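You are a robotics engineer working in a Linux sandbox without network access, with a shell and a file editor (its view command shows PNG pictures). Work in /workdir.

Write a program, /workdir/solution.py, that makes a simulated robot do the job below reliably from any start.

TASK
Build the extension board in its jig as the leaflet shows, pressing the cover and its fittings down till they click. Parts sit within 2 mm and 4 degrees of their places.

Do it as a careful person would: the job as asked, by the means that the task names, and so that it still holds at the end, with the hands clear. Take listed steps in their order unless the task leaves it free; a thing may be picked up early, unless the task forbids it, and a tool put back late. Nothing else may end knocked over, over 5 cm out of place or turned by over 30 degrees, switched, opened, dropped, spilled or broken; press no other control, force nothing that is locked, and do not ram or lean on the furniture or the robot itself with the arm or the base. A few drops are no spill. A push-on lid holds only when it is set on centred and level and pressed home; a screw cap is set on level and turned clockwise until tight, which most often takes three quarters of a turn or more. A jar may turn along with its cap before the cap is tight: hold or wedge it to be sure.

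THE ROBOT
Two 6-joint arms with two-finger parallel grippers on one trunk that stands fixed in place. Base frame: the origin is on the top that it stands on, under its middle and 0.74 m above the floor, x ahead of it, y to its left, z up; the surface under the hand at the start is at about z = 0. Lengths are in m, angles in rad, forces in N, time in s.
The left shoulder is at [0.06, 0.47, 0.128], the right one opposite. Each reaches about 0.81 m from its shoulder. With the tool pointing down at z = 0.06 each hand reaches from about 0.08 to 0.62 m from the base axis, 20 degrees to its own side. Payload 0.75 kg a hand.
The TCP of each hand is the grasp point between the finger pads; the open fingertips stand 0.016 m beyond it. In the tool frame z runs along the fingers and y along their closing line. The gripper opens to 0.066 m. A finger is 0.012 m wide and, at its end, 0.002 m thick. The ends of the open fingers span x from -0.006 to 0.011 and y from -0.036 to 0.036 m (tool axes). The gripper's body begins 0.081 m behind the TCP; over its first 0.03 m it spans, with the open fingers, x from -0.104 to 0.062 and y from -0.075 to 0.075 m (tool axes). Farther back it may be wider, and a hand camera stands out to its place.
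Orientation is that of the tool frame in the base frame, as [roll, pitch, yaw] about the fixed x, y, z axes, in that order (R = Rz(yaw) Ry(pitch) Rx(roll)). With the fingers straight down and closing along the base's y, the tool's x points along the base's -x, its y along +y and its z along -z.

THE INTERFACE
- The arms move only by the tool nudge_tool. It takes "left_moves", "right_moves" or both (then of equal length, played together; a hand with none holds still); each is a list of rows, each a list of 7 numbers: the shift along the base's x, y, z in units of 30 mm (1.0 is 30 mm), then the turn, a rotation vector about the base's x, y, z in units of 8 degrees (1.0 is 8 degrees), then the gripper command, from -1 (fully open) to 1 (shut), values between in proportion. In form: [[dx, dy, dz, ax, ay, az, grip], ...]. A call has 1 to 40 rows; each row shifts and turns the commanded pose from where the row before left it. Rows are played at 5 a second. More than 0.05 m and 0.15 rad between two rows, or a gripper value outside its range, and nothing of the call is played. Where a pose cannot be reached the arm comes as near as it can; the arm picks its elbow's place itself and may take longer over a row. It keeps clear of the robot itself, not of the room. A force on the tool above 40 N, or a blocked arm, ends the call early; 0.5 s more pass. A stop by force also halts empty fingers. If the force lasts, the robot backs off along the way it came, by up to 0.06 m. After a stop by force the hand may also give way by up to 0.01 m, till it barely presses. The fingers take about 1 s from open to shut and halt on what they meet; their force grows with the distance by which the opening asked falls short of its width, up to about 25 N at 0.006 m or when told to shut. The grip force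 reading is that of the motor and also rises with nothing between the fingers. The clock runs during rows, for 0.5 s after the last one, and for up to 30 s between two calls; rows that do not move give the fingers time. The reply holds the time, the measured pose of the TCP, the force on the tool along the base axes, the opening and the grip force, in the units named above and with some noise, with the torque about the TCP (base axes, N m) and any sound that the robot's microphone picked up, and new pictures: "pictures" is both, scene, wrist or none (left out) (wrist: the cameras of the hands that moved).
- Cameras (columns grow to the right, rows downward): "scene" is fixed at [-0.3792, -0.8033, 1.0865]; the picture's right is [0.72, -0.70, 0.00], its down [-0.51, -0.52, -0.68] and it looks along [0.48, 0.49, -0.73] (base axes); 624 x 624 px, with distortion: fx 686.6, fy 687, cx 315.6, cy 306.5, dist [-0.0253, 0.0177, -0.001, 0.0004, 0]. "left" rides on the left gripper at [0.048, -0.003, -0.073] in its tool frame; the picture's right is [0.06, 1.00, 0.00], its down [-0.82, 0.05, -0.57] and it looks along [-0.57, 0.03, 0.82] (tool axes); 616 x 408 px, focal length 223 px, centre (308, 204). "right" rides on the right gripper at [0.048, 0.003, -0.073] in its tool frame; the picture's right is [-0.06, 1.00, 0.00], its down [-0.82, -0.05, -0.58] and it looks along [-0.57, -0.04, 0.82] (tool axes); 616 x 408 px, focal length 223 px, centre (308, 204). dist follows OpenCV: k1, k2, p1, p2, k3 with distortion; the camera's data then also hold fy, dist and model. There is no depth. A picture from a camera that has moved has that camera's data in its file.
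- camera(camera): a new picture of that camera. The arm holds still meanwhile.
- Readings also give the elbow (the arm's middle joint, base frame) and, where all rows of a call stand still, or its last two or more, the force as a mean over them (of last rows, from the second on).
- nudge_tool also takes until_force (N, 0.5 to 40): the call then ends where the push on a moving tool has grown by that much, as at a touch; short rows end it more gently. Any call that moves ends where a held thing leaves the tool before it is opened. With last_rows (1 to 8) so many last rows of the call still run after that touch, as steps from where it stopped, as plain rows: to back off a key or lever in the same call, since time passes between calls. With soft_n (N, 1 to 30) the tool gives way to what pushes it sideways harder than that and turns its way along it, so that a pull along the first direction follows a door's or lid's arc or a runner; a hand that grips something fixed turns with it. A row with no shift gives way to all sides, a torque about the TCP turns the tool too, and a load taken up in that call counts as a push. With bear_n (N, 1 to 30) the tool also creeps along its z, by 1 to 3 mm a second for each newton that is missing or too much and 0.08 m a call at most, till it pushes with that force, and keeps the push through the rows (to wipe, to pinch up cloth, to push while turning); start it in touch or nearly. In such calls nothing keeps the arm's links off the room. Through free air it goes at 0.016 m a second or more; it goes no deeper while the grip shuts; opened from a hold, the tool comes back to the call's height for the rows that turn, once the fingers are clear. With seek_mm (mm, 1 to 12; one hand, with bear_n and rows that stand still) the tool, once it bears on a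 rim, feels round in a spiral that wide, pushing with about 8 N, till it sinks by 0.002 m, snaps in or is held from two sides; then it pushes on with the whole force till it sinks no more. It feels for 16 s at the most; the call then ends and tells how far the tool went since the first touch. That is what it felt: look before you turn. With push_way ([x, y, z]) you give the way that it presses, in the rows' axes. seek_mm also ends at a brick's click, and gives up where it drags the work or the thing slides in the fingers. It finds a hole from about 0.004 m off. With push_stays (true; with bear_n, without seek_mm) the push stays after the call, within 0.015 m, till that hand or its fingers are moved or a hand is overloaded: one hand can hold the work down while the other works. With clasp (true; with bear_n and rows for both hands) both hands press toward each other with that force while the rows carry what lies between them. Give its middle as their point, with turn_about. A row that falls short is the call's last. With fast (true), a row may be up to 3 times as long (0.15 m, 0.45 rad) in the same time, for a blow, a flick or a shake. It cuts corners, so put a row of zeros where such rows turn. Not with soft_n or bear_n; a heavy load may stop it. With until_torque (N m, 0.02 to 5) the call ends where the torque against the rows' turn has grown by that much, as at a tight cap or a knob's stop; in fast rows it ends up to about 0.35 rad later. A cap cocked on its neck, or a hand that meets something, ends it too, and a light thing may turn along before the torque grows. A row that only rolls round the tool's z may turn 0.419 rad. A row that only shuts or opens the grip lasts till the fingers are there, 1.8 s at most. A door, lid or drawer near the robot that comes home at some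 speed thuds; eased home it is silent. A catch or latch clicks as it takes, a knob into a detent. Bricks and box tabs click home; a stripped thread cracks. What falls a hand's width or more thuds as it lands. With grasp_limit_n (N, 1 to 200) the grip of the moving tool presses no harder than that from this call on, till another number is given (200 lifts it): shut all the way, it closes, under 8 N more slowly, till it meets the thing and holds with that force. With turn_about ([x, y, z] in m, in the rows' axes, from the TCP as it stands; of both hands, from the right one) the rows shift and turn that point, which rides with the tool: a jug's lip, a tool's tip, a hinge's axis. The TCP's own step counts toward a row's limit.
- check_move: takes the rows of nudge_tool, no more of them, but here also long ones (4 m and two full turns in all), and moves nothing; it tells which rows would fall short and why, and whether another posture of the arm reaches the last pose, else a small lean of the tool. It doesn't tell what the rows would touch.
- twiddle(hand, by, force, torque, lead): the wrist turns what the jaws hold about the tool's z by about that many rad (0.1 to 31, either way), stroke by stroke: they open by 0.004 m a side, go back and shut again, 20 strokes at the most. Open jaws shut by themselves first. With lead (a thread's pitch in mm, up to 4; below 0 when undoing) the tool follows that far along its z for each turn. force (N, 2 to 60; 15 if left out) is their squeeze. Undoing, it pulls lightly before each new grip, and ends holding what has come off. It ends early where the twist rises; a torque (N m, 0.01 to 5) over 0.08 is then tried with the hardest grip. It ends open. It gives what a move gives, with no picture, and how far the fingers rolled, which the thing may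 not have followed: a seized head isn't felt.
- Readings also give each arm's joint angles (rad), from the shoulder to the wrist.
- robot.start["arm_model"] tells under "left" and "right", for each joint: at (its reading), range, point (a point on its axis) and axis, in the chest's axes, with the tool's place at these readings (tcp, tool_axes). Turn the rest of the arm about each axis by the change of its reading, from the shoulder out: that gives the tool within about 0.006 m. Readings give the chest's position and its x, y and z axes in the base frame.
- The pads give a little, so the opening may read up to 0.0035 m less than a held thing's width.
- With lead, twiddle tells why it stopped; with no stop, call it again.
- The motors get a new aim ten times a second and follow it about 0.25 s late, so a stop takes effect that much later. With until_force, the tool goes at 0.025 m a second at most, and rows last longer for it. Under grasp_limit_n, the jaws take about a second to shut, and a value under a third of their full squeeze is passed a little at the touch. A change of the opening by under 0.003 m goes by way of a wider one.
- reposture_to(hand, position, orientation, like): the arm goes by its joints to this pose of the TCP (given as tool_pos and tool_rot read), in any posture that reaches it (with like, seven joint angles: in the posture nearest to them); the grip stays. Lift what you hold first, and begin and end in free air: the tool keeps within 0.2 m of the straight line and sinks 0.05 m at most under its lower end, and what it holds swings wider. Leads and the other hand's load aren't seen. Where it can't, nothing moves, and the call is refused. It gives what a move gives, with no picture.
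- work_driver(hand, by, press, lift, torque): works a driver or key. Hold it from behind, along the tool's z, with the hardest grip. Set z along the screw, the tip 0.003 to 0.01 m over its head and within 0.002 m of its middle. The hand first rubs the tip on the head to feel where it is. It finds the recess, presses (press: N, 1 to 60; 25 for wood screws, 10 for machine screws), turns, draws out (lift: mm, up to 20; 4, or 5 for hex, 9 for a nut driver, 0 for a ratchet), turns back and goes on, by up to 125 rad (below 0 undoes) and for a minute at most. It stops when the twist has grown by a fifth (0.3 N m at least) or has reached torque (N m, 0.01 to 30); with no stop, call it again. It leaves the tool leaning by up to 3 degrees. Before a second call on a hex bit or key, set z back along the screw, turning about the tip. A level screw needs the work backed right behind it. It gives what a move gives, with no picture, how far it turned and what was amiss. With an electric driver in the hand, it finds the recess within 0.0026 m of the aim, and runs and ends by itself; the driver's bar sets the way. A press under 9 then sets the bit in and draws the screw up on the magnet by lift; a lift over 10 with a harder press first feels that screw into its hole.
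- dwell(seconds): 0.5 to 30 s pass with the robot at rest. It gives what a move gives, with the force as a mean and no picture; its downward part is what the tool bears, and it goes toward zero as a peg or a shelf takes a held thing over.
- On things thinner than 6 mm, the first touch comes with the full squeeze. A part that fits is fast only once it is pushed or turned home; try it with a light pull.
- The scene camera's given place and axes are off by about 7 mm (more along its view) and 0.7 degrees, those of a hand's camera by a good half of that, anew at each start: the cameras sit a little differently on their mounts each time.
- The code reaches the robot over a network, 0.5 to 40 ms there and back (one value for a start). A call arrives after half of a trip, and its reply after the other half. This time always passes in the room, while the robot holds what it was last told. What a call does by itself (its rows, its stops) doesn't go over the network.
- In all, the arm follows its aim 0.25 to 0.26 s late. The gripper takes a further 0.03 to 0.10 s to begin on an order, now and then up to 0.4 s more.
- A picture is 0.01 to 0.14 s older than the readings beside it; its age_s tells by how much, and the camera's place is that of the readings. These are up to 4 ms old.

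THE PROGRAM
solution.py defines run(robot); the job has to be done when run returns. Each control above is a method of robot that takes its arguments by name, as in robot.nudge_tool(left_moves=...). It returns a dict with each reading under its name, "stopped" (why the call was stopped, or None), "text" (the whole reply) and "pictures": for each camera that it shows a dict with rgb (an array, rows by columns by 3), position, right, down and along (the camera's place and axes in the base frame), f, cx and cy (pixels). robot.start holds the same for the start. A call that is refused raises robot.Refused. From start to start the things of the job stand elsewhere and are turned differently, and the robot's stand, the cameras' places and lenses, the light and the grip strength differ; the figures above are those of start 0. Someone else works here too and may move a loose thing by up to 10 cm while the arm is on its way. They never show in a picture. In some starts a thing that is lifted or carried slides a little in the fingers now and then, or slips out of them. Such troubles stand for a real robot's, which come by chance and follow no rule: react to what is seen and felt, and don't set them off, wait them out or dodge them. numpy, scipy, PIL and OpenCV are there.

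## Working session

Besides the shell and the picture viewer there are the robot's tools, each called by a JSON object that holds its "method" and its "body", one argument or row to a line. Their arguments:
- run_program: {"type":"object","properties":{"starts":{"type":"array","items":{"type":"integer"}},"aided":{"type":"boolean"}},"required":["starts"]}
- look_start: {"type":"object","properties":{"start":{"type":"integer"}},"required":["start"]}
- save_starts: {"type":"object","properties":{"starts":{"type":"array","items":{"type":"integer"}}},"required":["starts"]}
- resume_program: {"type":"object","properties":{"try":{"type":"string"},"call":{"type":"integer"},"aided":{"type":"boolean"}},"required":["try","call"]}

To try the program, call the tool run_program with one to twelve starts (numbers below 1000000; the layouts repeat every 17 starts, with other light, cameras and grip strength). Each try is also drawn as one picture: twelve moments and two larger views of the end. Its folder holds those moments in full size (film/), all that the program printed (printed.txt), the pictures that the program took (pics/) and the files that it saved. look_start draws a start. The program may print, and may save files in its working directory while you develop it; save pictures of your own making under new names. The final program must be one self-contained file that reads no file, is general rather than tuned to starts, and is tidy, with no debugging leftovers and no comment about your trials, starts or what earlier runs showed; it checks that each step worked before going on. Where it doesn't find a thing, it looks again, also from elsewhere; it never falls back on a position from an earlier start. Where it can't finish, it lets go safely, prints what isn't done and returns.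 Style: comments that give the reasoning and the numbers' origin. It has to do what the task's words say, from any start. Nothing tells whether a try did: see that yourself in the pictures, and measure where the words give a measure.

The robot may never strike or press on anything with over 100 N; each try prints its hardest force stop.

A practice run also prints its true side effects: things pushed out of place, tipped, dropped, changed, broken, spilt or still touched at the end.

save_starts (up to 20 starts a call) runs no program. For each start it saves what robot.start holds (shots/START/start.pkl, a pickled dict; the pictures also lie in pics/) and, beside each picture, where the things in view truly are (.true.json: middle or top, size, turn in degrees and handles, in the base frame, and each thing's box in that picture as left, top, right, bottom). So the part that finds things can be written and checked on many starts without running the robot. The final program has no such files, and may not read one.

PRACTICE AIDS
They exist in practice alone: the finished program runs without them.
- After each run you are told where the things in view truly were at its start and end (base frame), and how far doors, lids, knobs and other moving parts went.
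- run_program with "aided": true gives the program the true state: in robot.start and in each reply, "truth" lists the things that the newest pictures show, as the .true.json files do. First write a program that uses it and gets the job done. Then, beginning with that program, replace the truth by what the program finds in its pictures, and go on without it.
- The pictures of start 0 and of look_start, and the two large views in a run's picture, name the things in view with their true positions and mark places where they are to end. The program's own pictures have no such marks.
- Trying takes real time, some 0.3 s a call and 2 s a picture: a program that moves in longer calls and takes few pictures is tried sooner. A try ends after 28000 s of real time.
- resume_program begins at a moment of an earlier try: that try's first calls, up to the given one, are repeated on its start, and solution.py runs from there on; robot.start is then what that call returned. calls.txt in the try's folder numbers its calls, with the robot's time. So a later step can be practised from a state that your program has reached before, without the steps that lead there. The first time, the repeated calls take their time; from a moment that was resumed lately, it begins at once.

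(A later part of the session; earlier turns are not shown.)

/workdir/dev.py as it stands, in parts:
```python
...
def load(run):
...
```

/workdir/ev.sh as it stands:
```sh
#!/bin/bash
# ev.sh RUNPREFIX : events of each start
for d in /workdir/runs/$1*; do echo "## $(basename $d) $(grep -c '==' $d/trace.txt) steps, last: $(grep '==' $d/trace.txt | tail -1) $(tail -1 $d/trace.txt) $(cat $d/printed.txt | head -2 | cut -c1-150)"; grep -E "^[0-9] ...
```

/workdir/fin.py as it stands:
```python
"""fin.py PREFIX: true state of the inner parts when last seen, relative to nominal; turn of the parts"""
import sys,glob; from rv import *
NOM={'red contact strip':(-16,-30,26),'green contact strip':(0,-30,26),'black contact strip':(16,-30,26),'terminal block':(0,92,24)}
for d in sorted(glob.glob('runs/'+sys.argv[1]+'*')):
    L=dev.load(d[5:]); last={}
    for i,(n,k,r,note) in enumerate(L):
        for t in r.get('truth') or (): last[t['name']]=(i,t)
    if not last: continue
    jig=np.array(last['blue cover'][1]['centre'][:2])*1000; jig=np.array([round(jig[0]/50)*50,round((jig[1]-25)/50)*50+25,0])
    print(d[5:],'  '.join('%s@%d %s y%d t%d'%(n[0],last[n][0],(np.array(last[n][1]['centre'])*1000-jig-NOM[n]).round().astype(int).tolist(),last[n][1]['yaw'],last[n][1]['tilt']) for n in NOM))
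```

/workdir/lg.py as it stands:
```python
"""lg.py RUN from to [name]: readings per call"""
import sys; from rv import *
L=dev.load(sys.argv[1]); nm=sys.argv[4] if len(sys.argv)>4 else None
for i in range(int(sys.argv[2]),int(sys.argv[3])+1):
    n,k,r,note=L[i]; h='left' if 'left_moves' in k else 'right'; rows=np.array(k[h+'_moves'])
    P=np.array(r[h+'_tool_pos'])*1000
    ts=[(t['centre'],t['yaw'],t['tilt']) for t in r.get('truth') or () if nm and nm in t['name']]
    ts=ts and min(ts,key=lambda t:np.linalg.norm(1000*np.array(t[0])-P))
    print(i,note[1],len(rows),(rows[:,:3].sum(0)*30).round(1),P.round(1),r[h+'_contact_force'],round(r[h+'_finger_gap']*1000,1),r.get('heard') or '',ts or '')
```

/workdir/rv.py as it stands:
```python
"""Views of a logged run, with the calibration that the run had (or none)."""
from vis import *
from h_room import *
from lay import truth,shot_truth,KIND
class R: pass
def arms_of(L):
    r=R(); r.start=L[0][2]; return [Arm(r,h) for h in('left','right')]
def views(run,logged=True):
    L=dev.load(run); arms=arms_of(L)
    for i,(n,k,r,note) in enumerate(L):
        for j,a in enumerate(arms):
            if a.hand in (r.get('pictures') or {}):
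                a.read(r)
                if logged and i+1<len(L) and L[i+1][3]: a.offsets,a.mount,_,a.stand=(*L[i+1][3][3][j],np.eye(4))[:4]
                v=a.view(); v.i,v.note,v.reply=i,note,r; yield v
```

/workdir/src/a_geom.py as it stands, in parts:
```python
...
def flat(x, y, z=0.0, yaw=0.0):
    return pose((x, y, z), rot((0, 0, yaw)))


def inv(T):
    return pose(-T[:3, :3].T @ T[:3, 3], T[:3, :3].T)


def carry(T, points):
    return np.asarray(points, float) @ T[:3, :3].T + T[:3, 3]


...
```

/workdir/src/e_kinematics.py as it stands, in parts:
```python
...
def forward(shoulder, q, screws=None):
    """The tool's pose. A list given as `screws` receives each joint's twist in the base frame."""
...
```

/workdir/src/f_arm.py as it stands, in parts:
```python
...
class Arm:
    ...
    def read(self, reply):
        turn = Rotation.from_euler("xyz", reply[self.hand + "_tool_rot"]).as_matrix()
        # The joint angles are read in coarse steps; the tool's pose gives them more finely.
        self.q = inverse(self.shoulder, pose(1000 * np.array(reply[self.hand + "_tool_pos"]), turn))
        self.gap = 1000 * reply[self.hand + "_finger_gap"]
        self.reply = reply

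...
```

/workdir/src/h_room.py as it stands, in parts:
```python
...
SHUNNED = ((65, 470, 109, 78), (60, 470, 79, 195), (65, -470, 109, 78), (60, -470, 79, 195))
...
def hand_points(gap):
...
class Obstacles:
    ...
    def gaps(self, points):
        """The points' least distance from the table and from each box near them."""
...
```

```bash
cd /workdir && export OMP_NUM_THREADS=1 && bash ev.sh 038 40 "adrift\|EV seek\|EV slid"; python fin.py 038 | cut -c1-140; for r in runs/038*; do echo $r $(grep "plan terminal" $r/trace.txt | tail -1 | cut -c1-110) / $(grep "plan black" $r/trace.txt | tail -1 | cut -c1-110); done
```

```text
## 038_start119 16 steps, last: 362 == end 926.60 363 end 103.98 
40 EV setback shell insert the left arm was stopped in row 4 (left hand): the held thing left the tool; the commanded pose is now the measured one
## 038_start126 15 steps, last: 339 == end 828.40 340 end 74.51 
## 038_start136 16 steps, last: 369 == end 909.10 370 end 89.58 
114 lost terminal block -0.60 1.00 [112.8 44.2 0.0]
114 EV setback terminal block hover the terminal block is not where it was
## 038_start143 15 steps, last: 367 == end 858.10 368 end 77.33 
132 lost to overlap pilot lens [121.2 172.9 0.0]
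## 038_start153 15 steps, last: 317 == end 802.00 318 end 77.69 
## 038_start75 25 steps, last: 546 == end 1661.40 547 end 283.79 
18 lost switch 0.46 1.00 [406.3 436.9 0.0]
86 EV setback green strip verify the green strip does not lie in its place
104 EV setback green strip hover the pictures disagree about the green strip
113 lost to overlap pilot lens [122.2 175.4 0.0]
117 lost to overlap pilot lens [121.8 174.8 0.0]
120 lost to overlap pilot lens [122.1 174.6 0.0]
125 EV setback green strip hover the pictures disagree about the green strip
127 lost to overlap pilot lens [122.1 174.5 -0.0]
133 lost green strip -0.09 0.75 [154.1 -1.0 10.0]
133 EV setback green strip close the green strip is not where it was
137 EV setback green strip hover the green strip is not where it was
142 lost green strip 0.24 1.00 [231.6 5.1 15.1]
160 EV setback green strip open the green strip had to be put down and taken another way
184 EV setback green strip open the green strip had to be put down and taken another way
206 EV setback green strip open the green strip had to be put down and taken another way
236 EV setback green strip open the green strip had to be put down and taken another way
343 lost socket -0.45 1.00 [57.0 -319.8 0.0]
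343 EV setback socket hover the socket is not where it was
038_start119 r@363 [1, 0, 0] y-90 t0  g@363 [1, 0, 0] y-90 t0  b@363 [1, 0, 0] y-90 t0  t@363 [1, 0, 0] y-90 t0
038_start126 r@340 [0, 1, 0] y-90 t0  g@340 [-1, 0, 0] y-90 t0  b@340 [-1, 1, 0] y-90 t0  t@340 [0, 1, 0] y-90 t0
038_start136 r@370 [0, 0, 0] y-90 t0  g@370 [0, 0, 0] y-90 t0  b@370 [0, -1, 0] y-90 t0  t@370 [1, -1, 0] y-90 t0
038_start143 r@368 [1, 0, 0] y-90 t0  g@368 [1, 0, 0] y-90 t0  b@368 [1, 0, 0] y-90 t0  t@368 [1, 0, 0] y-90 t0
038_start153 r@318 [0, -1, 0] y-90 t0  g@318 [0, 0, 0] y-90 t0  b@318 [1, 0, 0] y-90 t0  t@318 [0, 0, 0] y90 t0
038_start75 r@547 [0, 1, 0] y-90 t0  g@547 [0, 1, 0] y-90 t0  b@547 [1, 1, 0] y-90 t0  t@547 [1, 0, 0] y-90 t0
runs/038_start119 126 plan terminal block left 0.51 48 [113.6 43.4 -0.0] [5.6 0.0 -25.0 9.4 0.0 -179.8] [250.8 67.5 13.9] / 107 plan black strip right 1.48 15 [214.5 -404.8 0.0] [-51.6 0.0 -30.0 0.0 6.0 0.0] [267.2 -54.4 14.3]
runs/038_start126 98 plan terminal block left 2.73 48 [96.3 354.1 0.0] [-8.6 0.0 -24.6 0.0 18.0 0.0] [201.9 118.0 13.7] / 76 plan black strip right -0.68 24 [115.6 -189.5 0.0] [-42.0 0.0 -30.0 -0.0 -0.0 -180.0] [217.1 -3.9 14.0]
runs/038_start136 119 plan terminal block left 0.17 34 [103.9 137.5 0.0] [0.0 -4.0 -25.0 0.0 0.0 90.0] [250.3 68.0 14.4] / 89 plan black strip right 1.36 15 [214.5 -406.0 0.0] [-50.0 0.0 -30.0 0.0 0.0 0.0] [267.5 -54.5 14.1]
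runs/038_start143 106 plan terminal block left 2.64 48 [96.0 353.3 0.0] [-8.6 0.0 -24.6 0.0 18.0 0.0] [200.8 117.5 14.2] / 83 plan black strip right -0.68 24 [115.0 -189.6 0.0] [-42.0 0.0 -30.0 -0.0 -0.0 -180.0] [217.0 -4.0 14.0]
runs/038_start153 94 plan terminal block left 1.16 34 [113.7 43.3 0.0] [-0.0 7.1 -24.9 9.4 9.4 -89.6] [251.5 67.5 14.4] / 75 plan black strip right 1.04 15 [215.1 -405.3 0.0] [-50.0 0.0 -30.0 0.0 0.0 0.0] [267.8 -55.2 14.0]
runs/038_start75 292 plan terminal block left 2.60 48 [96.5 353.3 0.0] [-8.6 0.0 -24.6 0.0 18.0 0.0] [202.7 118.8 14.4] / 265 plan black strip right -0.68 24 [116.5 -191.4 0.0] [-42.0 0.0 -30.0 -0.0 -0.0 -180.0] [218.3 -3.4 14.0]
```

```bash
cd /workdir && export OMP_NUM_THREADS=1 && cat > z33.py <<'E'
from rv import *
import sys
L=dev.load(sys.argv[1]); arms=arms_of(L); j=int(sys.argv[2])
for i in map(int,sys.argv[3:]):
    a=arms[j]; a.read(L[i][2]); a.offsets,a.mount,_,a.stand=L[i+1][3][3][j]
    ob=Obstacles([(flat(x, y), (0, 0, h), r) for x, y, r, h in SHUNNED])
    P=hand_points(round(a.gap))
    print(i,L[i][3][1],'nominal',ob.gaps(carry(forward(a.shoulder,a.q),P)).round(1),'believed',ob.gaps(carry(a.tool,P)).round(1),dev.tw(inv(forward(a.shoulder,a.q))@a.tool).round(1))
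E
python z33.py 034_start75 0 110 111 112 120 130 131 134;  python z33.py 038_start126 0 97 98 99 100 101 102;python z33.py 038_start143 0 105 106 107 108 109; python z33.py 038_start153 1 74 75 76 77 78 79;  python z33.py 038_start119 1 106 107 108 109 110; python z33.py 036_start119 1 86 123; awk '$1>=62 && $1<=160' runs/038_start75/trace.txt | grep -v "reject\|reg \|board\|fit [^g]\|home\|pilot" | cut -c1-170
```

```text
110 hover nominal [80.4  5.8  1.3] believed [81.4  7.9  4. ] [-1.9  0.2 -1.7 -0.4 -0.2  1.9]
111 close nominal [35.7  0.5  1.8] believed [36.5  3.8  4.8] [-2.1  0.3 -1.5 -0.4 -0.2  1.9]
112 descend nominal [38.8 -3.2 -0.6] believed [39.7  0.1  2.4] [-2.1  0.3 -1.5 -0.4 -0.2  1.9]
120 hover nominal [82.6  7.6  1.2] believed [83.9  9.4  3.2] [-1.9  0.2 -2.  -0.4 -0.2  1.9]
130 hover nominal [68.1  2.4  2.1] believed [69.4  6.   5.3] [-2.2  0.2 -2.1 -0.4 -0.2  2. ]
131 close nominal [25.7  0.5  0.2] believed [26.9  4.3  3.6] [-2.4  0.1 -1.9 -0.4 -0.2  2. ]
134 descend nominal [10.1  1.1  1.6] believed [10.9  5.   5.1] [-2.5  0.1 -1.7 -0.4 -0.2  2. ]
97 hover nominal [69.8  0.8  1. ] believed [70.   3.7  3.1] [-1.8  0.4 -0.8 -0.4 -0.3  2. ]
98 close nominal [26.6  1.   1.6] believed [26.7  4.   3.9] [-1.9  0.4 -0.7 -0.4 -0.3  2.1]
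99 descend nominal [22.9  1.   1.6] believed [23.  4.  4.] [-1.9  0.4 -0.7 -0.4 -0.3  2.1]
100 descend nominal [14.7  1.8  2.4] believed [14.9  4.8  4.8] [-1.9  0.3 -0.7 -0.3 -0.3  2.1]
101 descend nominal [9.3 1.3 1.8] believed [9.5 4.2 4.2] [-1.9  0.3 -0.7 -0.3 -0.3  2.1]
102 descend nominal [8.9 1.1 1.8] believed [9.  3.8 4.2] [-1.9  0.3 -0.7 -0.3 -0.3  2.1]
105 hover nominal [80.8  6.2  0.2] believed [81.9  7.8  2.8] [-1.9 -0.3 -1.7 -0.4 -0.3  2. ]
106 close nominal [27.1  2.2  2.7] believed [27.9  5.7  5.7] [-2.2 -0.2 -1.5 -0.4 -0.3  2.1]
107 descend nominal [21.9  2.1  3.1] believed [22.7  5.6  6.1] [-2.2 -0.2 -1.5 -0.4 -0.3  2.1]
108 descend nominal [14.7  3.6  4.4] believed [15.4  7.2  7.4] [-2.3 -0.2 -1.4 -0.4 -0.3  2.1]
109 descend nominal [8.1 4.1 4.7] believed [8.8 7.7 7.7] [-2.3 -0.2 -1.4 -0.4 -0.3  2.1]
74 hover nominal [71.  31.2  0.8] believed [73.7 34.5  2.9] [-0.4  1.9 -2.6  0.2 -0.1  0.4]
75 close nominal [29.6  2.6  0.8] believed [31.8  5.8  3.4] [-0.3  2.1 -2.2  0.3 -0.1  0.3]
76 descend nominal [25.1 -0.   0.6] believed [27.3  3.2  3. ] [-0.2  2.2 -2.2  0.2 -0.1  0.3]
77 descend nominal [17.9  1.4  2. ] believed [20.   3.6  4.5] [-0.2  2.3 -2.1  0.2 -0.1  0.3]
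78 descend nominal [12.3  1.3  1.9] believed [14.3  3.6  4.5] [-0.2  2.3 -2.   0.2 -0.1  0.3]
79 descend nominal [12.2  4.9  1.6] believed [14.2  7.2  4.1] [-0.2  2.3 -2.   0.2 -0.1  0.3]
106 hover nominal [140.9  95.5  24.4] believed [143.4  99.4  27.4] [-0.4  0.7 -2.4  0.3 -0.1  0.5]
107 close nominal [88.8 49.5  3.2] believed [91.2 57.5  4.4] [-0.3  0.7 -2.3  0.3 -0.1  0.5]
108 descend nominal [25.2  0.3 -0.2] believed [27.3  1.1  1.3] [-0.1  0.8 -2.1  0.3 -0.1  0.4]
109 descend nominal [24.3  2.2  2.3] believed [26.2  3.   3.7] [-0.1  0.8 -2.   0.3 -0.1  0.4]
110 descend nominal [18.4  2.2  2.3] believed [20.3  3.1  3.8] [-0.1  0.8 -2.   0.3 -0.   0.4]
86 descend nominal [17.  -2.9  4.5] believed [19.4 -0.8  6.3] [ 0.3 -1.4 -2.6 -0.2 -0.   0.2]
123 descend nominal [18.2 -3.4  6.3] believed [20.8 -1.2  8.4] [-0.6  1.7 -2.8  0.1  0.   0. ]
63 seat red strip 0.56 0.55 630 [0.3 1.0 0.7] [-0.1 0.1 -0.1 0.2 -0.1 -0.0] [-0.2 0.5 -0.3 3.8 -0.2 -0.0]
63 truth [-1.1 -1.7 0.6 0.3 0.0 0.2]
63 == green strip 175.00
63 plan green strip right 0.33 24 [335.0 -507.0 0.0] [4.0 0.0 -30.0 -0.0 -0.0 -180.0] [202.1 -4.4 13.8]
64 fit green strip 0 0.62 0.45 553 27.35 [335.7 -507.3 0.0]
64 plan green strip right -0.67 24 [334.4 -506.3 0.0] [4.0 0.0 -30.0 -0.0 -0.0 -180.0] [202.1 -4.4 13.8]
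65 fit green strip 0 0.55 0.38 615 36.68 [333.8 -506.4 0.0]
65 plan green strip right -0.67 24 [334.0 -506.1 0.0] [4.0 0.0 -30.0 -0.0 -0.0 -180.0] [202.1 -4.4 13.8]
70 grasp 7.00 [-0.2 -0.8 0.9 0.4 -0.2 0.2] [2.0 -2.9 0.5 -0.4 2.0 0.0]
71 hand 0.35 0.40 468 [-0.1 -0.1 0.1 0.0 0.4 0.3] [-0.1 -0.5 6.2 0.3 -3.4 -0.1] 7.00
71 truth [1.5 -1.5 0.1 0.3 1.0 0.5]
72 hand 0.37 0.41 458 [0.0 0.1 0.2 0.0 0.6 0.2] [-0.3 -0.3 6.1 0.3 -3.1 -0.2] 7.00
72 truth [-0.7 -0.9 -1.3 0.0 1.0 0.1]
73 hand 0.31 0.37 464 [-0.0 -0.1 0.1 0.0 0.2 0.2] [-0.1 -0.5 5.2 0.2 -2.9 -0.1] 7.00
73 truth [-0.9 -0.7 -0.8 -0.1 1.0 0.5]
77 over [0.3 0.1 10.8 0.1 -0.3 0.0]
80 in [0.3 -0.2 4.1 0.2 -0.0 -0.0] () [-0.5 -0.1 -1.7 0.2 2.0 0.1]
81 EV seek None (-0.00 -0.00 -0.00)
81 in [1.9 -2.3 0.8 1.4 0.4 -1.7] () [-0.2 -0.5 -1.3 1.9 2.0 1.4]
83 EV adrift [-51.8 -15.5 12.6 -16.5 -3.1 -9.2]
84 seat green strip 0.23 0.23 631 [0.2 2.3 2.1] [0.1 -0.9 -1.1 0.1 -0.0 0.0] [-0.1 -1.2 -1.4 1.9 -0.4 0.4]
84 truth [-52.9 5.7 -5.4 -84.9 91.0 0.2]
86 seat green strip 0.21 0.23 593 [0.2 1.4 1.4] [0.2 0.6 -0.9 -0.0 -0.0 -0.0] [0.1 1.0 -0.8 1.9 0.3 0.3]
86 truth [-52.0 6.1 -5.9 -84.9 91.0 0.3]
86 EV setback green strip verify the green strip does not lie in its place
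86 == green strip 175.00
88 fit green strip 0 0.25 0.23 520 5.27 [201.1 -3.1 14.4]
88 fit green strip 2 0.31 0.23 303 4.02 [237.3 5.2 33.0]
88 new green strip 2 0.54 [215.6 2.4 53.5]
89 fit green strip 0 0.25 0.20 344 9.02 [201.9 -3.4 12.7]
89 plan green strip right 27.85 15 [202.8 -2.9 11.8] [-11.2 0.0 -28.4 0.0 30.0 0.0] [390.0 -270.0 0.0]
91 fit green strip 2 0.33 0.12 200 1.67 [196.7 -2.3 45.0]
91 fit green strip 2 0.66 0.14 213 1.99 [78.1 -8.3 23.0]
91 fit green strip 0 0.25 0.32 465 15.97 [202.8 -2.9 11.8]
91 plan green strip right 0.75 24 [201.4 -3.7 12.7] [4.0 0.0 -30.0 -0.0 -0.0 -180.0] [202.0 -3.3 14.0]
92 fit green strip 2 0.72 0.13 353 2.44 [91.7 -12.0 23.0]
92 fit green strip 2 0.79 0.13 353 4.43 [78.4 -10.6 23.0]
92 fit green strip 0 0.22 0.30 449 6.37 [188.4 -3.9 22.0]
92 fit green strip 0 0.41 0.20 610 5.05 [153.9 2.2 10.0]
92 fit green strip 2 0.38 0.22 418 4.51 [196.4 -4.5 45.0]
92 fit green strip 1 0.25 0.51 204 7.34 [154.8 -5.7 13.9]
92 fit green strip 2 0.43 0.27 412 5.50 [158.0 -5.6 33.0]
92 new green strip 2 0.70 [160.1 -9.3 43.8]
92 plan green strip right 47.64 24 [160.7 3.0 18.7] [5.6 0.0 -30.0 9.4 0.0 -179.8] [202.0 -3.3 14.0]
93 fit green strip 2 0.68 0.21 320 3.80 [153.8 -2.5 32.8]
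93 fit green strip 2 0.69 0.21 271 8.90 [164.8 -4.3 32.8]
93 fit green strip 0 0.45 0.18 313 3.15 [146.3 9.3 0.0]
93 fit green strip 0 0.46 0.21 259 3.30 [146.2 9.0 0.0]
93 fit green strip 1 0.27 0.44 396 8.84 [157.1 -5.8 13.7]
93 plan green strip left 5.62 28 [151.9 -7.6 20.9] [-0.0 14.8 -15.8 65.6 65.6 -71.6] [211.1 228.5 3.9]
95 fit green strip 1 0.25 0.27 440 14.54 [151.9 -7.6 20.9]
95 plan green strip left 17.09 28 [152.2 -7.2 20.1] [-0.0 7.9 -28.9 42.9 -42.9 82.4] [240.0 330.0 0.0]
96 fit green strip 2 0.68 0.13 259 6.49 [76.8 -4.9 23.0]
96 fit green strip 1 0.26 0.37 149 19.02 [153.2 -8.4 13.9]
96 plan green strip left 18.71 32 [152.0 -7.1 19.9] [-0.0 11.2 -31.2 42.9 -42.9 82.4] [240.0 330.0 0.0]
97 fit green strip 2 0.73 0.18 415 3.70 [111.1 -2.9 23.0]
97 fit green strip 2 0.81 0.10 456 8.71 [78.7 -5.2 23.0]
97 fit green strip 2 0.33 0.24 292 7.85 [148.7 1.7 33.5]
97 fit green strip 2 0.44 0.17 231 2.61 [150.0 9.0 33.5]
97 fit green strip 0 0.47 0.15 173 1.91 [168.3 2.2 10.5]
97 plan green strip right 19.54 24 [170.1 4.0 9.9] [0.7 0.0 -31.5 -18.8 -0.0 -179.0] [201.4 -3.1 14.2]
100 fit green strip 2 0.63 0.21 252 3.36 [158.7 -2.4 33.0]
100 fit green strip 0 0.44 0.27 202 3.88 [149.4 5.3 10.0]
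100 fit green strip 0 0.43 0.25 284 4.25 [150.0 7.0 10.0]
100 plan green strip left 31.87 24 [152.9 2.1 10.2] [4.0 0.0 -30.0 -0.0 -0.0 -180.0] [201.5 -3.2 14.1]
102 fit green strip 2 0.43 0.19 242 2.98 [172.4 3.5 32.9]
102 fit green strip 2 0.53 0.19 242 2.98 [161.2 -1.8 32.9]
102 fit green strip 0 0.36 0.15 330 2.65 [148.6 9.7 9.9]
102 fit green strip 0 0.57 0.14 293 2.48 [146.6 10.0 0.0]
102 fit green strip 0 0.37 0.14 391 2.72 [146.6 12.2 0.0]
102 plan green strip left 35.07 15 [147.2 9.3 14.1] [8.6 0.0 -29.6 28.2 0.0 -177.8] [201.4 -2.9 13.9]
103 fit green strip 2 0.20 0.18 144 2.18 [152.4 2.3 33.3]
103 fit green strip 0 0.22 0.17 354 5.63 [150.6 8.3 10.3]
103 fit green strip 0 0.30 0.18 290 3.02 [146.2 6.9 0.0]
103 fit green strip 1 0.31 0.34 292 5.88 [150.9 -7.8 14.2]
103 plan green strip left 8.21 32 [152.3 -7.6 20.1] [-0.0 15.0 -17.1 61.9 61.9 -73.7] [109.7 275.1 3.9]
104 fit green strip 2 0.59 0.13 330 2.37 [153.8 4.0 33.0]
104 fit green strip 2 0.65 0.13 330 2.37 [161.0 3.1 33.0]
104 fit green strip 1 0.36 0.20 404 9.96 [151.0 -8.5 13.9]
104 fit green strip 1 0.36 0.16 306 2.76 [151.5 -8.4 13.9]
104 fit green strip 2 0.31 0.14 274 2.35 [155.3 4.5 33.0]
104 EV setback green strip hover the pictures disagree about the green strip
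104 == green strip 424.10
106 fit green strip 2 0.25 0.29 98 5.21 [158.9 -2.7 27.7]
107 seat red strip 0.52 0.53 586 [0.1 0.5 0.3] [0.1 -0.1 -0.0 0.1 0.2 -0.0] [0.1 0.3 0.1 1.8 0.1 0.1]
107 truth [-2.4 -0.5 -0.0 0.2 0.0 0.1]
108 fit green strip 2 0.85 0.17 411 3.39 [144.0 -0.8 23.0]
108 fit green strip 1 0.25 0.28 530 16.35 [151.9 -7.7 20.4]
108 plan green strip left 14.50 23 [151.8 -7.2 20.1] [-0.0 10.6 -29.2 46.7 -46.7 80.9] [124.7 280.5 3.9]
109 fit green strip 2 0.42 0.20 178 2.66 [152.2 4.3 33.1]
109 fit green strip 1 0.31 0.42 127 21.07 [154.9 -6.9 14.0]
109 plan green strip left 8.22 28 [152.2 -7.3 20.0] [-0.0 10.6 -29.2 46.7 -46.7 80.9] [211.9 228.7 3.9]
110 fit green strip 2 0.38 0.26 339 4.85 [164.4 -0.7 33.3]
110 fit green strip 2 0.53 0.14 581 6.15 [151.4 5.0 33.3]
110 fit green strip 1 0.20 0.34 446 28.21 [153.7 -7.2 14.2]
110 fit green strip 0 0.53 0.16 251 2.61 [149.8 10.7 10.3]
110 plan green strip right 32.01 15 [151.2 10.9 15.6] [8.6 0.0 -29.6 28.2 0.0 -177.8] [201.5 -3.3 14.2]
113 fit green strip 0 0.35 0.12 569 2.89 [148.1 11.9 9.9]
113 fit green strip 0 0.38 0.16 287 2.75 [147.0 11.6 0.0]
113 plan green strip left 92.67 15 [151.1 9.8 9.3] [5.9 0.0 -32.3 0.0 -36.0 0.0] [201.9 -3.2 14.1]
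115 fit green strip 2 0.44 0.30 152 3.64 [143.3 -3.9 23.0]
115 fit green strip 2 0.56 0.22 272 3.66 [147.3 6.8 23.0]
115 fit green strip 2 0.68 0.19 283 3.25 [196.7 3.4 45.4]
115 fit green strip 0 0.30 0.10 241 4.30 [153.0 8.6 10.4]
115 fit green strip 0 0.52 0.14 314 2.50 [154.2 9.3 10.4]
115 plan green strip right 31.31 24 [160.3 8.0 17.1] [12.3 0.0 -27.6 55.6 0.0 -171.2] [202.1 -3.3 14.4]
117 fit green strip 2 0.73 0.16 169 10.74 [91.2 -6.2 23.0]
117 fit green strip 2 0.74 0.16 169 10.74 [78.1 -7.1 23.0]
117 fit green strip 2 0.33 0.18 333 3.36 [190.6 3.0 44.9]
117 fit green strip 0 0.26 0.27 263 4.32 [152.7 3.1 9.8]
117 fit green strip 0 0.26 0.22 339 4.12 [149.2 2.6 9.8]
117 plan green strip left 3.33 24 [154.5 -0.8 11.1] [4.0 0.0 -30.0 -0.0 -0.0 -180.0] [420.0 360.0 0.0]
119 fit green strip 2 0.55 0.09 347 1.74 [172.7 2.0 33.0]
119 fit green strip 0 0.39 0.17 237 2.62 [150.4 1.7 10.0]
119 fit green strip 0 0.54 0.14 322 2.59 [147.2 7.5 10.0]
119 fit green strip 0 0.41 0.15 436 3.20 [150.6 2.6 10.0]
119 fit green strip 1 0.40 0.32 349 5.92 [155.3 -7.3 13.9]
119 fit green strip 3 0.29 0.33 347 6.13 [153.8 -7.3 13.9]
119 plan green strip left 25.66 24 [146.9 9.8 14.9] [2.4 0.0 -30.9 -9.4 -0.0 -179.8] [420.0 330.0 0.0]
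120 fit green strip 2 0.37 0.25 202 3.54 [172.9 1.1 45.0]
120 fit green strip 0 0.45 0.14 323 5.17 [149.0 2.0 10.0]
120 fit green strip 0 0.37 0.16 422 3.20 [147.8 7.3 10.0]
120 fit green strip 1 0.31 0.28 295 4.84 [159.7 -6.0 13.9]
120 plan green strip right 75.18 15 [149.2 9.2 12.8] [2.7 0.0 -32.3 0.0 -24.0 0.0] [201.7 -3.4 14.0]
122 fit green strip 2 0.78 0.10 254 12.37 [91.3 -5.5 23.0]
122 fit green strip 2 0.78 0.10 254 12.37 [77.8 -7.3 23.0]
122 fit green strip 2 0.38 0.15 233 2.24 [170.3 1.6 33.5]
122 fit green strip 0 0.40 0.18 355 8.56 [154.1 5.2 10.5]
122 fit green strip 0 0.40 0.17 377 3.22 [154.1 4.5 10.5]
122 fit green strip 1 0.34 0.39 324 6.94 [145.5 -8.1 3.9]
122 plan green strip left 4.04 32 [151.6 -7.8 20.7] [-0.0 14.8 -15.8 65.6 65.6 -71.6] [208.4 258.6 3.9]
124 fit green strip 2 0.71 0.11 429 14.75 [76.1 -2.1 23.0]
124 fit green strip 2 0.78 0.11 429 14.75 [78.3 -3.4 23.0]
124 fit green strip 2 0.36 0.17 344 3.18 [162.2 3.5 33.0]
124 fit green strip 1 0.25 0.26 445 12.36 [152.7 -8.9 13.9]
124 plan green strip left 21.57 32 [152.3 -7.1 20.8] [-0.0 9.6 -30.1 42.9 -42.9 82.4] [450.0 330.0 0.0]
125 fit green strip 2 0.60 0.11 259 16.45 [91.6 -5.4 23.0]
125 fit green strip 2 0.70 0.11 259 16.45 [74.7 -6.4 23.0]
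125 fit green strip 1 0.36 0.39 145 17.08 [152.1 -7.1 13.5]
125 fit green strip 3 0.28 0.42 100 4.19 [153.6 -8.7 13.5]
125 EV setback green strip hover the pictures disagree about the green strip
125 == green strip 583.60
127 fit green strip 2 0.18 0.26 80 5.46 [147.5 1.9 32.8]
128 fit green strip 2 0.61 0.13 530 8.52 [146.9 -1.7 23.0]
128 fit green strip 1 0.31 0.55 39 3.41 [142.8 -23.7 3.9]
128 plan green strip right 151.24 32 [141.3 -26.0 5.2] [-0.0 12.8 -21.4 72.9 -72.9 66.8] [318.6 -268.8 3.9]
130 fit green strip 2 0.37 0.33 288 14.06 [168.4 -3.5 33.0]
130 fit green strip 0 0.51 0.30 199 4.23 [149.6 4.1 10.0]
130 plan green strip left 9.25 15 [153.8 1.2 9.4] [8.6 0.0 -29.6 28.2 0.0 -177.8] [201.7 -3.2 14.0]
132 fit green strip 2 0.40 0.24 321 18.33 [153.0 1.0 33.3]
132 fit green strip 0 0.30 0.19 211 2.71 [149.1 11.8 10.3]
132 fit green strip 0 0.51 0.19 211 2.71 [150.1 9.4 10.3]
132 fit green strip 0 0.46 0.19 148 2.36 [149.9 10.6 10.3]
132 plan green strip left 35.15 24 [154.2 -1.0 10.0] [10.0 0.0 -29.1 37.4 0.0 -176.1] [201.7 -3.6 14.2]
133 fit green strip 2 0.37 0.12 448 20.81 [151.8 0.7 33.0]
133 lost green strip -0.09 0.75 [154.1 -1.0 10.0]
133 EV setback green strip close the green strip is not where it was
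133 == green strip 630.50
135 fit green strip 2 0.39 0.16 420 3.30 [152.6 1.2 33.0]
136 fit green strip 2 0.68 0.15 399 2.94 [150.7 10.9 32.9]
136 fit green strip 1 0.57 0.21 226 3.17 [151.6 -15.5 13.8]
136 fit green strip 2 0.68 0.15 492 3.43 [150.6 10.5 32.9]
136 fit green strip 3 0.55 0.21 237 3.30 [152.1 -14.2 13.8]
136 fit green strip 1 0.29 0.41 30 2.26 [148.3 -12.9 13.8]
136 new green strip 1 0.70 [147.7 -14.4 13.9]
136 plan green strip left 42.50 32 [148.7 11.7 33.0] [0.0 -12.4 -10.0 -104.1 -104.1 -37.9] [128.7 262.5 3.9]
137 fit green strip 1 0.40 0.31 223 4.62 [155.1 15.9 13.9]
137 fit green strip 1 0.65 0.31 223 6.89 [151.4 -7.8 13.9]
137 EV setback green strip hover the green strip is not where it was
137 == green strip 650.90
140 fit green strip 1 0.44 0.23 725 6.11 [140.2 -25.9 3.9]
140 fit green strip 1 0.53 0.23 725 6.11 [151.6 -14.6 13.8]
140 fit green strip 1 0.47 0.30 75 2.56 [141.4 -27.3 3.9]
140 fit green strip 2 0.67 0.17 422 3.42 [146.1 -0.9 23.0]
140 fit green strip 3 0.48 0.20 428 4.10 [153.7 -15.8 13.8]
140 fit green strip 0 0.35 0.15 375 2.86 [238.2 -9.5 9.9]
140 new green strip 0 0.55 [237.9 -8.0 11.1]
140 plan green strip left 127.81 32 [144.6 1.0 24.8] [0.0 -12.7 -7.3 -107.3 -107.3 -33.8] [212.5 281.2 3.9]
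141 fit green strip 0 0.27 0.11 514 2.49 [235.5 3.3 10.0]
141 fit green strip 2 0.48 0.23 218 3.33 [154.7 -1.5 33.0]
141 fit green strip 1 0.53 0.34 374 6.59 [156.3 -8.9 13.9]
141 fit green strip 2 0.47 0.19 214 2.85 [153.3 -1.3 33.0]
141 plan green strip left 14.50 32 [152.6 -8.3 21.1] [-0.0 16.6 -21.8 50.5 50.5 -79.3] [208.5 258.6 3.9]
142 fit green strip 2 0.68 0.10 351 1.89 [93.8 -4.8 23.0]
142 fit green strip 2 0.73 0.10 351 18.34 [76.7 -4.7 23.0]
142 lost green strip 0.24 1.00 [231.6 5.1 15.1]
142 fit green strip 1 0.41 0.30 619 14.06 [156.0 -9.5 13.9]
142 fit green strip 1 0.41 0.30 612 7.38 [153.6 -8.5 13.9]
142 fit green strip 3 0.35 0.30 613 7.32 [154.5 -9.8 13.9]
142 plan green strip left 6.56 28 [152.4 -8.3 20.5] [-0.0 14.5 -14.5 69.3 69.3 -69.3] [242.3 258.7 3.9]
143 fit green strip 2 0.72 0.11 426 20.67 [77.4 -3.1 23.0]
143 fit green strip 2 0.83 0.11 426 20.67 [74.4 -4.2 23.0]
143 fit green strip 1 0.48 0.28 668 21.34 [154.0 -10.2 13.9]
143 fit green strip 1 0.48 0.27 649 7.00 [154.1 -9.1 13.9]
143 fit green strip 2 0.42 0.16 333 2.95 [158.7 4.0 33.0]
143 fit green strip 3 0.39 0.28 652 7.21 [154.0 -9.2 13.9]
143 plan green strip left 1.97 28 [152.5 -7.8 20.4] [-0.0 14.5 -14.5 69.3 69.3 -69.3] [152.0 228.7 3.9]
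144 fit green strip 1 0.46 0.20 589 26.09 [154.5 -10.2 14.1]
144 fit green strip 1 0.46 0.20 571 4.72 [154.3 -10.8 14.1]
144 fit green strip 3 0.38 0.17 554 4.08 [153.5 -11.1 14.1]
144 plan green strip left 2.52 28 [152.6 -8.5 19.6] [-0.0 14.5 -14.5 69.3 69.3 -69.3] [183.7 229.1 3.9]
152 grasp 15.00 [1.2 0.7 3.4 0.2 0.1 0.3] [-1.8 -0.0 0.7 12.2 91.0 91.4]
153 hand 0.13 0.14 206 [0.4 0.1 0.1 -0.1 0.1 0.3] [0.2 -0.0 0.4 -0.0 0.5 0.4] 15.00
153 truth [-2.4 -0.5 0.7 12.6 92.0 91.5]
154 hand 0.18 0.23 202 [-0.0 0.3 -0.1 -0.1 -0.0 -0.1] [-0.7 0.3 0.7 -0.2 -17.3 -0.2] 15.00
154 truth [-2.4 0.1 0.9 0.4 90.0 90.3]
160 EV setback green strip open the green strip had to be put down and taken another way
160 == green strip 725.30
```

```bash
cd /workdir && export OMP_NUM_THREADS=1 && python lg.py 038_start75 76 84 green; python - <<'E'
import pickle
L=pickle.load(open('runs/038_start75/log.pkl','rb'))
for i in (80,81,82,83):
    r=L[i][2]; print(i,r['time'],r['stopped'],r['right_joint angles'],r['right_tool_rot'],r['right_torque'],[ (k,v) for k,v in r.items() if 'went' in k or 'seek' in k or 'touch' in k])
E
grep -h -A2 "EV seek" runs/03[0-8]*/trace.txt | grep -v "^--" | cut -c1-140 | head -90
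```

```text
76 insert 8 [0.  0.9 1.1] [203.1   2.5  59.4] [0.6, 1.2, 3.6] 7.0  ([0.203, -0.003, 0.037], -90.0, 0)
77 insert 8 [-0.6 -0.2 -0.7] [201.7   1.8  57.1] [0.7, 2.7, 2.6] 7.0  ([0.201, -0.004, 0.035], -90.0, 0)
78 insert 6 [ 0. -0. -6.] [201.6   3.2  54.1] [1.2, 0.9, 4.5] 7.0  ([0.201, -0.003, 0.032], -90.0, 1)
79 insert 4 [ 0.  0. -3.] [201.1   1.8  51.3] [1.3, 0.0, 5.3] 7.0  ([0.201, -0.004, 0.029], -90.0, 2)
80 insert 3 [ 0.   0.  -2.8] [201.3   1.7  50.4] [1.5, 0.9, 11.4] 7.0  ([0.201, -0.004, 0.028], -90.0, 2)
81 insert 2 [0. 0. 0.] [198.6   0.1  47.2] [6.1, -9.4, 9.3] 7.2  ([0.199, -0.006, 0.025], -90.0, 2)
82 open 3 [0. 0. 0.] [190.    2.   42.8] [4.7, -4.8, 4.8] 25.3  ([0.198, -0.006, 0.026], -90.0, 6)
83 verify 4 [-6.5  7.9 45.1] [163.2  10.4  66.9] [0.3, -1.1, -4.5] 24.2  ([0.152, 0.002, 0.025], -172.0, 82)
84 verify 31 [ 61.7 -16.5  -6.9] [221.4  -3.3  74. ] [-7.6, -10.9, -0.2] 65.9  ([0.149, 0.003, 0.02], -175.0, 91)
80 259.4 None [1.288, 0.548, 0.0, 1.372, -0.019, 1.204, -0.298] [-3.119, 0.01, -1.55] [-0.26, 0.11, 0.01] []
81 276.2 None [1.299, 0.536, 0.0, 1.405, -0.04, 1.169, -0.25] [-3.098, 0.019, -1.578] [0.26, -0.05, 0.35] [('the right tool went since the first touch', [-0.0024, -0.0018, -0.0037])]
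82 277.5 None [1.316, 0.546, 0.0, 1.405, -0.037, 1.169, -0.241] [-3.103, 0.014, -1.571] [-0.12, -0.05, 0.13] []
83 278.8 None [1.367, 0.527, 0.0, 1.353, -0.019, 1.248, -0.234] [-3.119, 0.012, -1.536] [0.05, -0.07, 0.1] []
81 EV seek None (-0.00 0.00 -0.00)
81 in [0.4 0.6 -0.5 -0.8 0.1 0.2] () [4.4 -1.6 0.2 0.2 1.0 0.9]
83 EV adrift [-1.9 1.9 13.0 -6.2 -1.8 1.4]
179 EV seek hand): it sank and bears again, or i (-0.00 -0.00 -0.01)
179 in [0.9 -0.4 0.2 0.6 0.6 -0.1] (snap) [4.3 -1.4 0.2 -0.2 0.0 0.8]
181 EV adrift [0.6 12.8 24.6 -1.0 -4.2 2.1]
60 EV seek None (-0.00 -0.00 -0.00)
60 in [0.1 -0.9 -3.0 1.7 2.8 -0.3] () [-3.8 0.4 2.7 -0.2 2.0 3.3]
62 EV adrift [-8.5 5.8 -19.1 -13.3 -0.9 1.5]
195 EV seek None (-0.00 0.00 -0.00)
195 in [-1.3 0.4 4.0 0.7 0.2 0.0] () [-4.6 1.5 0.5 -0.3 1.0 0.7]
197 EV adrift [-3.8 -22.1 53.7 -5.8 -3.9 0.8]
77 EV seek hand): it sank and bears again, or i (0.00 -0.00 -0.01)
77 in [0.4 0.0 -0.3 0.3 0.2 -0.2] () [-8.0 -0.5 0.9 0.3 2.0 0.7]
79 EV adrift [-0.9 9.6 19.6 0.7 -6.4 0.9]
47 EV seek and): it sank and bears again, or is (-0.00 0.00 -0.00)
47 in [-0.0 -0.7 2.0 -1.2 0.2 -0.1] () [-2.9 -2.9 0.3 -0.4 1.0 1.2]
49 EV adrift [-0.0 10.4 22.6 2.3 -1.4 -6.5]
136 EV seek None (-0.00 0.00 -0.00)
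136 in [0.2 0.1 0.9 -1.4 1.6 -0.3] () [-2.0 -2.1 0.3 -0.1 2.0 2.1]
138 EV adrift [-0.4 -6.2 3.1 13.2 -16.1 1.9]
193 EV seek hand): it sank and bears again, or i (0.00 0.00 -0.00)
193 in [-0.9 0.3 3.3 0.1 -0.3 -0.3] () [-2.3 -2.7 0.3 -0.1 0.0 0.4]
195 EV adrift [-0.3 19.7 6.5 -0.6 6.0 -0.7]
281 EV seek hand): it sank and bears again, or i (-0.00 -0.00 -0.01)
281 in [0.1 -1.4 1.4 0.6 0.2 -0.1] () [-3.2 -2.2 -0.4 -0.3 1.0 0.6]
283 EV adrift [-0.5 10.0 13.2 0.5 -4.7 -1.4]
317 EV seek and): it sank and bears again, or is (0.00 -0.00 -0.00)
317 in [1.2 0.8 2.4 0.2 -0.6 -0.1] (snap) [-1.8 -2.2 -1.7 -0.1 1.0 0.6]
319 EV adrift [0.3 9.8 21.9 0.9 -3.1 -0.8]
151 EV seek and): it sank and bears again, or is (-0.00 -0.00 -0.00)
151 in [1.4 0.1 0.7 0.2 -0.2 -0.1] (snap) [7.3 -0.1 0.0 0.6 0.0 0.3]
153 EV adrift [-0.8 24.6 1.7 4.1 12.0 0.1]
282 EV seek hand): it sank and bears again, or i (0.00 -0.00 -0.01)
282 in [0.5 -0.2 2.3 0.2 0.5 -0.0] () [-3.1 -0.4 0.4 0.2 1.0 0.6]
284 EV adrift [0.3 13.2 8.9 2.6 4.2 -0.8]
296 EV seek None (0.00 -0.00 -0.01)
296 in [0.9 1.5 2.7 -0.3 0.6 0.3] () [-0.0 -1.3 -0.0 -0.2 1.0 0.7]
298 EV adrift [1.6 6.9 5.5 -4.1 12.2 12.4]
256 EV seek hand): it sank and bears again, or i (-0.00 -0.00 -0.01)
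256 in [-0.2 -0.2 1.6 0.2 0.4 -0.2] () [0.4 -1.0 -0.0 0.1 0.0 0.4]
258 EV adrift [-0.1 14.6 16.7 0.7 -5.2 -0.2]
284 EV seek hand): it sank and bears again, or i (0.00 -0.00 -0.01)
284 in [-0.1 -0.3 0.2 0.3 0.2 0.2] (snap) [0.6 -0.4 0.1 -0.1 0.0 0.4]
286 EV adrift [-0.2 10.1 16.9 1.8 -0.8 -1.5]
84 EV seek None (-0.00 0.00 -0.00)
84 in [-0.1 1.5 -0.2 -0.2 0.5 -0.5] () [-3.8 -1.8 -0.1 0.7 0.0 0.6]
86 EV adrift [-0.2 -3.6 16.0 -8.0 1.2 9.8]
125 EV seek and): it sank and bears again, or is (-0.00 0.00 -0.01)
125 in [-0.3 -1.0 1.8 -0.2 0.4 -0.0] () [-0.5 1.4 -1.3 0.5 1.0 0.4]
127 EV adrift [0.1 11.0 20.0 0.4 -8.5 0.8]
33 EV seek None (-0.00 -0.00 -0.00)
33 in [2.2 0.1 3.3 0.2 -0.8 -0.1] () [4.0 21.5 0.8 0.2 2.0 0.9]
35 EV adrift [0.3 7.5 -0.5 -4.5 -6.8 2.8]
113 EV seek None (0.00 -0.00 -0.00)
113 in [0.0 1.0 -0.3 0.1 -0.2 -1.3] () [-2.2 -0.3 -0.0 1.2 0.0 0.2]
115 EV adrift [-6.7 9.4 4.1 -0.8 4.8 -7.2]
282 EV seek hand): it sank and bears again, or i (0.00 -0.00 -0.01)
282 in [-0.7 -0.3 2.6 0.3 0.1 -0.1] () [-3.1 -0.6 -0.0 -0.0 0.0 0.3]
284 EV adrift [-0.2 10.5 18.3 -0.9 -4.1 -0.8]
205 EV seek None (0.00 -0.00 -0.00)
205 in [-0.6 0.8 5.1 1.1 0.6 -0.2] () [-2.4 0.8 0.4 -0.2 1.0 1.2]
207 EV adrift [-2.1 3.0 2.0 -7.8 17.3 -4.5]
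39 EV seek and): it sank and bears again, or is (-0.00 -0.00 -0.00)
39 in [2.3 -0.0 0.0 -0.9 -0.8 -0.4] () [-2.3 1.2 0.3 0.5 1.0 1.2]
41 EV adrift [0.2 14.5 18.2 1.3 2.2 -4.1]
123 EV seek None (0.00 0.00 -0.00)
123 in [1.5 -1.3 0.3 0.5 -0.0 0.7] () [-1.5 -0.4 -0.3 -0.7 1.0 0.5]
125 EV adrift [21.3 3.0 6.8 6.1 1.9 1.9]
85 EV seek None (-0.00 0.00 -0.00)
85 in [-0.3 0.5 -0.1 -0.5 2.6 0.6] () [1.0 4.9 -0.2 -0.7 1.0 2.7]
87 EV adrift [-15.1 1.1 5.1 -5.8 16.3 5.5]
250 EV seek hand): it sank and bears again, or i (0.00 -0.00 -0.01)
250 in [-0.4 -0.3 2.7 0.5 1.2 0.5] () [0.9 5.1 -0.4 0.2 1.0 1.4]
252 EV adrift [1.1 13.4 19.1 -2.0 -0.6 3.5]
38 EV seek and): it sank and bears again, or is (-0.00 -0.00 -0.00)
38 in [2.7 0.3 -0.1 -0.8 -1.1 -0.1] () [0.1 5.5 0.2 0.8 1.0 1.4]
40 EV adrift [-0.1 14.8 11.7 -1.1 12.1 -0.1]
104 EV seek hand): it sank and bears again, or i (-0.00 -0.00 -0.01)
104 in [-0.0 0.6 2.2 0.4 0.5 -0.1] () [0.2 4.7 1.4 0.8 2.0 0.5]
106 EV adrift [0.2 11.1 14.5 -0.6 0.4 0.8]
215 EV seek hand): it sank and bears again, or i (-0.00 -0.00 -0.01)
215 in [0.3 -0.3 2.6 0.3 1.0 -0.3] () [-1.0 2.8 -0.0 1.2 1.0 0.9]
217 EV adrift [-0.6 16.2 17.2 0.0 1.3 3.0]
289 EV seek None (-0.00 -0.00 0.00)
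289 in [1.9 -0.5 2.9 0.5 1.7 -0.6] () [0.4 3.7 0.0 1.6 1.0 1.8]
291 EV adrift [5.7 -2.2 -5.0 4.8 2.1 3.4]
64 EV seek hand): it sank and bears again, or i (-0.00 -0.00 -0.01)
64 in [-0.4 -0.8 -0.9 0.3 0.6 -0.0] () [-3.4 -2.7 0.2 -0.4 0.0 0.5]
66 EV adrift [-0.5 9.3 15.3 -0.4 -3.1 -3.9]
```

```bash
cd /workdir && export OMP_NUM_THREADS=1 && cat > solution.py <<'E'
import numpy as np
def run(robot):
    def show(t,r):
        g=[(x['centre'],x['yaw'],x['tilt']) for x in r.get('truth') or () if 'green' in x['name']]
        print(t,r['time'],r['stopped'],(np.array(r['right_tool_pos'])*1000).round(1),r['right_tool_rot'],r['right_contact_force'],r['right_torque'],g)
    show('start',robot.start)
    for _ in range(3): show('soft',robot.nudge_tool(right_moves=[[0]*6+[1]]*5,soft_n=1,pictures='none'))
    show('open',robot.nudge_tool(right_moves=[[0]*6+[0.27]]*3,pictures='none'))
    show('rise',robot.nudge_tool(right_moves=[[0,0,.3,0,0,0,0.27]]*4+[[0]*6+[.27]]*2,pictures='none'))
E
```

```text
(no output)
```

{"method": "resume_program", "body": {
  "try": "038_start75",
  "call": 81,
  "aided": true
}}

```text
start 75: the program ran to its end; ended at 284 s after 5 calls; force stops 0; side effects: eb strip green is still touched; picture: runs/039_start75/film.png
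truly, at the start (base frame, m): white lower shell middle [0.207, 0.357, 0.011], turned -86.0 degrees; red contact strip middle [0.23, -0.275, 0.017], turned -90.0 degrees; green contact strip middle [0.336, -0.508, 0.012], turned 171.0 degrees; black contact strip middle [0.115, -0.191, 0.012], turned -162.0 degrees; terminal block middle [0.094, 0.352, 0.01], turned -64.0 degrees; blue cover middle [0.303, 0.077, 0.014], turned -84.0 degrees; socket insert middle [0.528, -0.289, 0.01], turned 16.0 degrees; socket insert middle [0.056, -0.321, 0.01], turned -70.0 degrees; socket insert middle [0.32, -0.111, 0.01], turned 174.0 degrees; socket insert middle [0.268, -0.414, 0.01], turned -95.0 degrees; switch module middle [0.398, 0.431, 0.011], turned 64.0 degrees; fuse holder middle [0.372, 0.257, 0.011], turned 136.0 degrees; pilot lens middle [0.119, 0.173, 0.01], turned 45.0 degrees; leaflet middle [0.512, 0.025, 0.133], turned -88.0 degrees; strip stand middle [0.23, -0.275, 0.006], turned -90.0 degrees; small parts stand middle [0.305, 0.395, 0.007], turned -90.0 degrees
truly, at the end (base frame, m): white lower shell middle [0.191, 0.027, 0.035], turned -90.0 degrees; red contact strip middle [0.175, -0.004, 0.03], turned -90.0 degrees; green contact strip middle [0.187, -0.004, 0.038], turned -90.0 degrees; black contact strip middle [0.115, -0.191, 0.012], turned -162.0 degrees; terminal block middle [0.094, 0.352, 0.01], turned -64.0 degrees; blue cover middle [0.303, 0.077, 0.014], turned -84.0 degrees; socket insert middle [0.528, -0.289, 0.01], turned 16.0 degrees; socket insert middle [0.056, -0.321, 0.01], turned -70.0 degrees; socket insert middle [0.32, -0.111, 0.01], turned 174.0 degrees; socket insert middle [0.268, -0.414, 0.01], turned -95.0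 degrees; switch module middle [0.398, 0.431, 0.011], turned 64.0 degrees; fuse holder middle [0.372, 0.257, 0.011], turned 136.0 degrees; pilot lens middle [0.119, 0.173, 0.01], turned 45.0 degrees; small parts stand middle [0.305, 0.395, 0.007], turned -90.0 degrees; strip stand middle [0.23, -0.276, 0.006], turned -90.0 degrees; leaflet middle [0.512, 0.025, 0.133], turned -88.0 degrees
start 276.2 None [198.9   0.2  47.1] [-3.098, 0.019, -1.578] [6.2, -10.8, 8.2] [0.25, -0.05, 0.29] [([0.199, -0.006, 0.025], -90.0, 2)]
soft 277.7 None [198.9   0.4  47.1] [-3.096, 0.02, -1.578] [6.9, -10.5, 8.5] [0.22, -0.08, 0.32] [([0.199, -0.006, 0.025], -90.0, 2)]
soft 279.2 None [198.9   0.7  47.1] [-3.096, 0.02, -1.578] [7.0, -8.1, 8.8] [0.08, -0.09, 0.25] [([0.199, -0.006, 0.025], -90.0, 2)]
soft 280.7 None [198.6   0.8  47.2] [-3.096, 0.02, -1.578] [6.5, -7.7, 8.1] [0.04, -0.1, 0.26] [([0.199, -0.005, 0.025], -90.0, 2)]
open 282.1 None [196.3   1.4  43.8] [-3.093, 0.014, -1.576] [6.8, -7.2, 4.7] [0.15, -0.08, 0.15] [([0.198, -0.005, 0.027], -90.0, 3)]
rise 283.8 None [177.8   0.3  61.7] [-3.121, -0.026, -1.559] [1.5, -2.5, -3.2] [0.1, -0.1, 0.06] [([0.187, -0.004, 0.038], -90.0, 45)]
```

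```bash
cd /workdir && export OMP_NUM_THREADS=1 && cat > solution.py <<'E'
import numpy as np
def run(robot):
    def show(t,r):
        g=[(x['centre'],x['yaw'],x['tilt']) for x in r.get('truth') or () if 'green' in x['name']]
        print(t,r['time'],r['stopped'],(np.array(r['right_tool_pos'])*1000).round(1),r['right_tool_rot'],r['right_contact_force'],r['right_torque'],g)
    show('start',robot.start)
    show('touch',robot.nudge_tool(right_moves=[[0,0,-.08,0,0,0,1]]*6,until_force=2,pictures='none'))
    show('still',robot.nudge_tool(right_moves=[[0]*6+[1]]*3,pictures='none'))
    show('open',robot.nudge_tool(right_moves=[[0]*6+[0.27]]*3,pictures='none'))
    show('rise',robot.nudge_tool(right_moves=[[0,0,.3,0,0,0,0.27]]*4+[[0]*6+[.27]]*2,pictures='none'))
E
```

```text
(no output)
```

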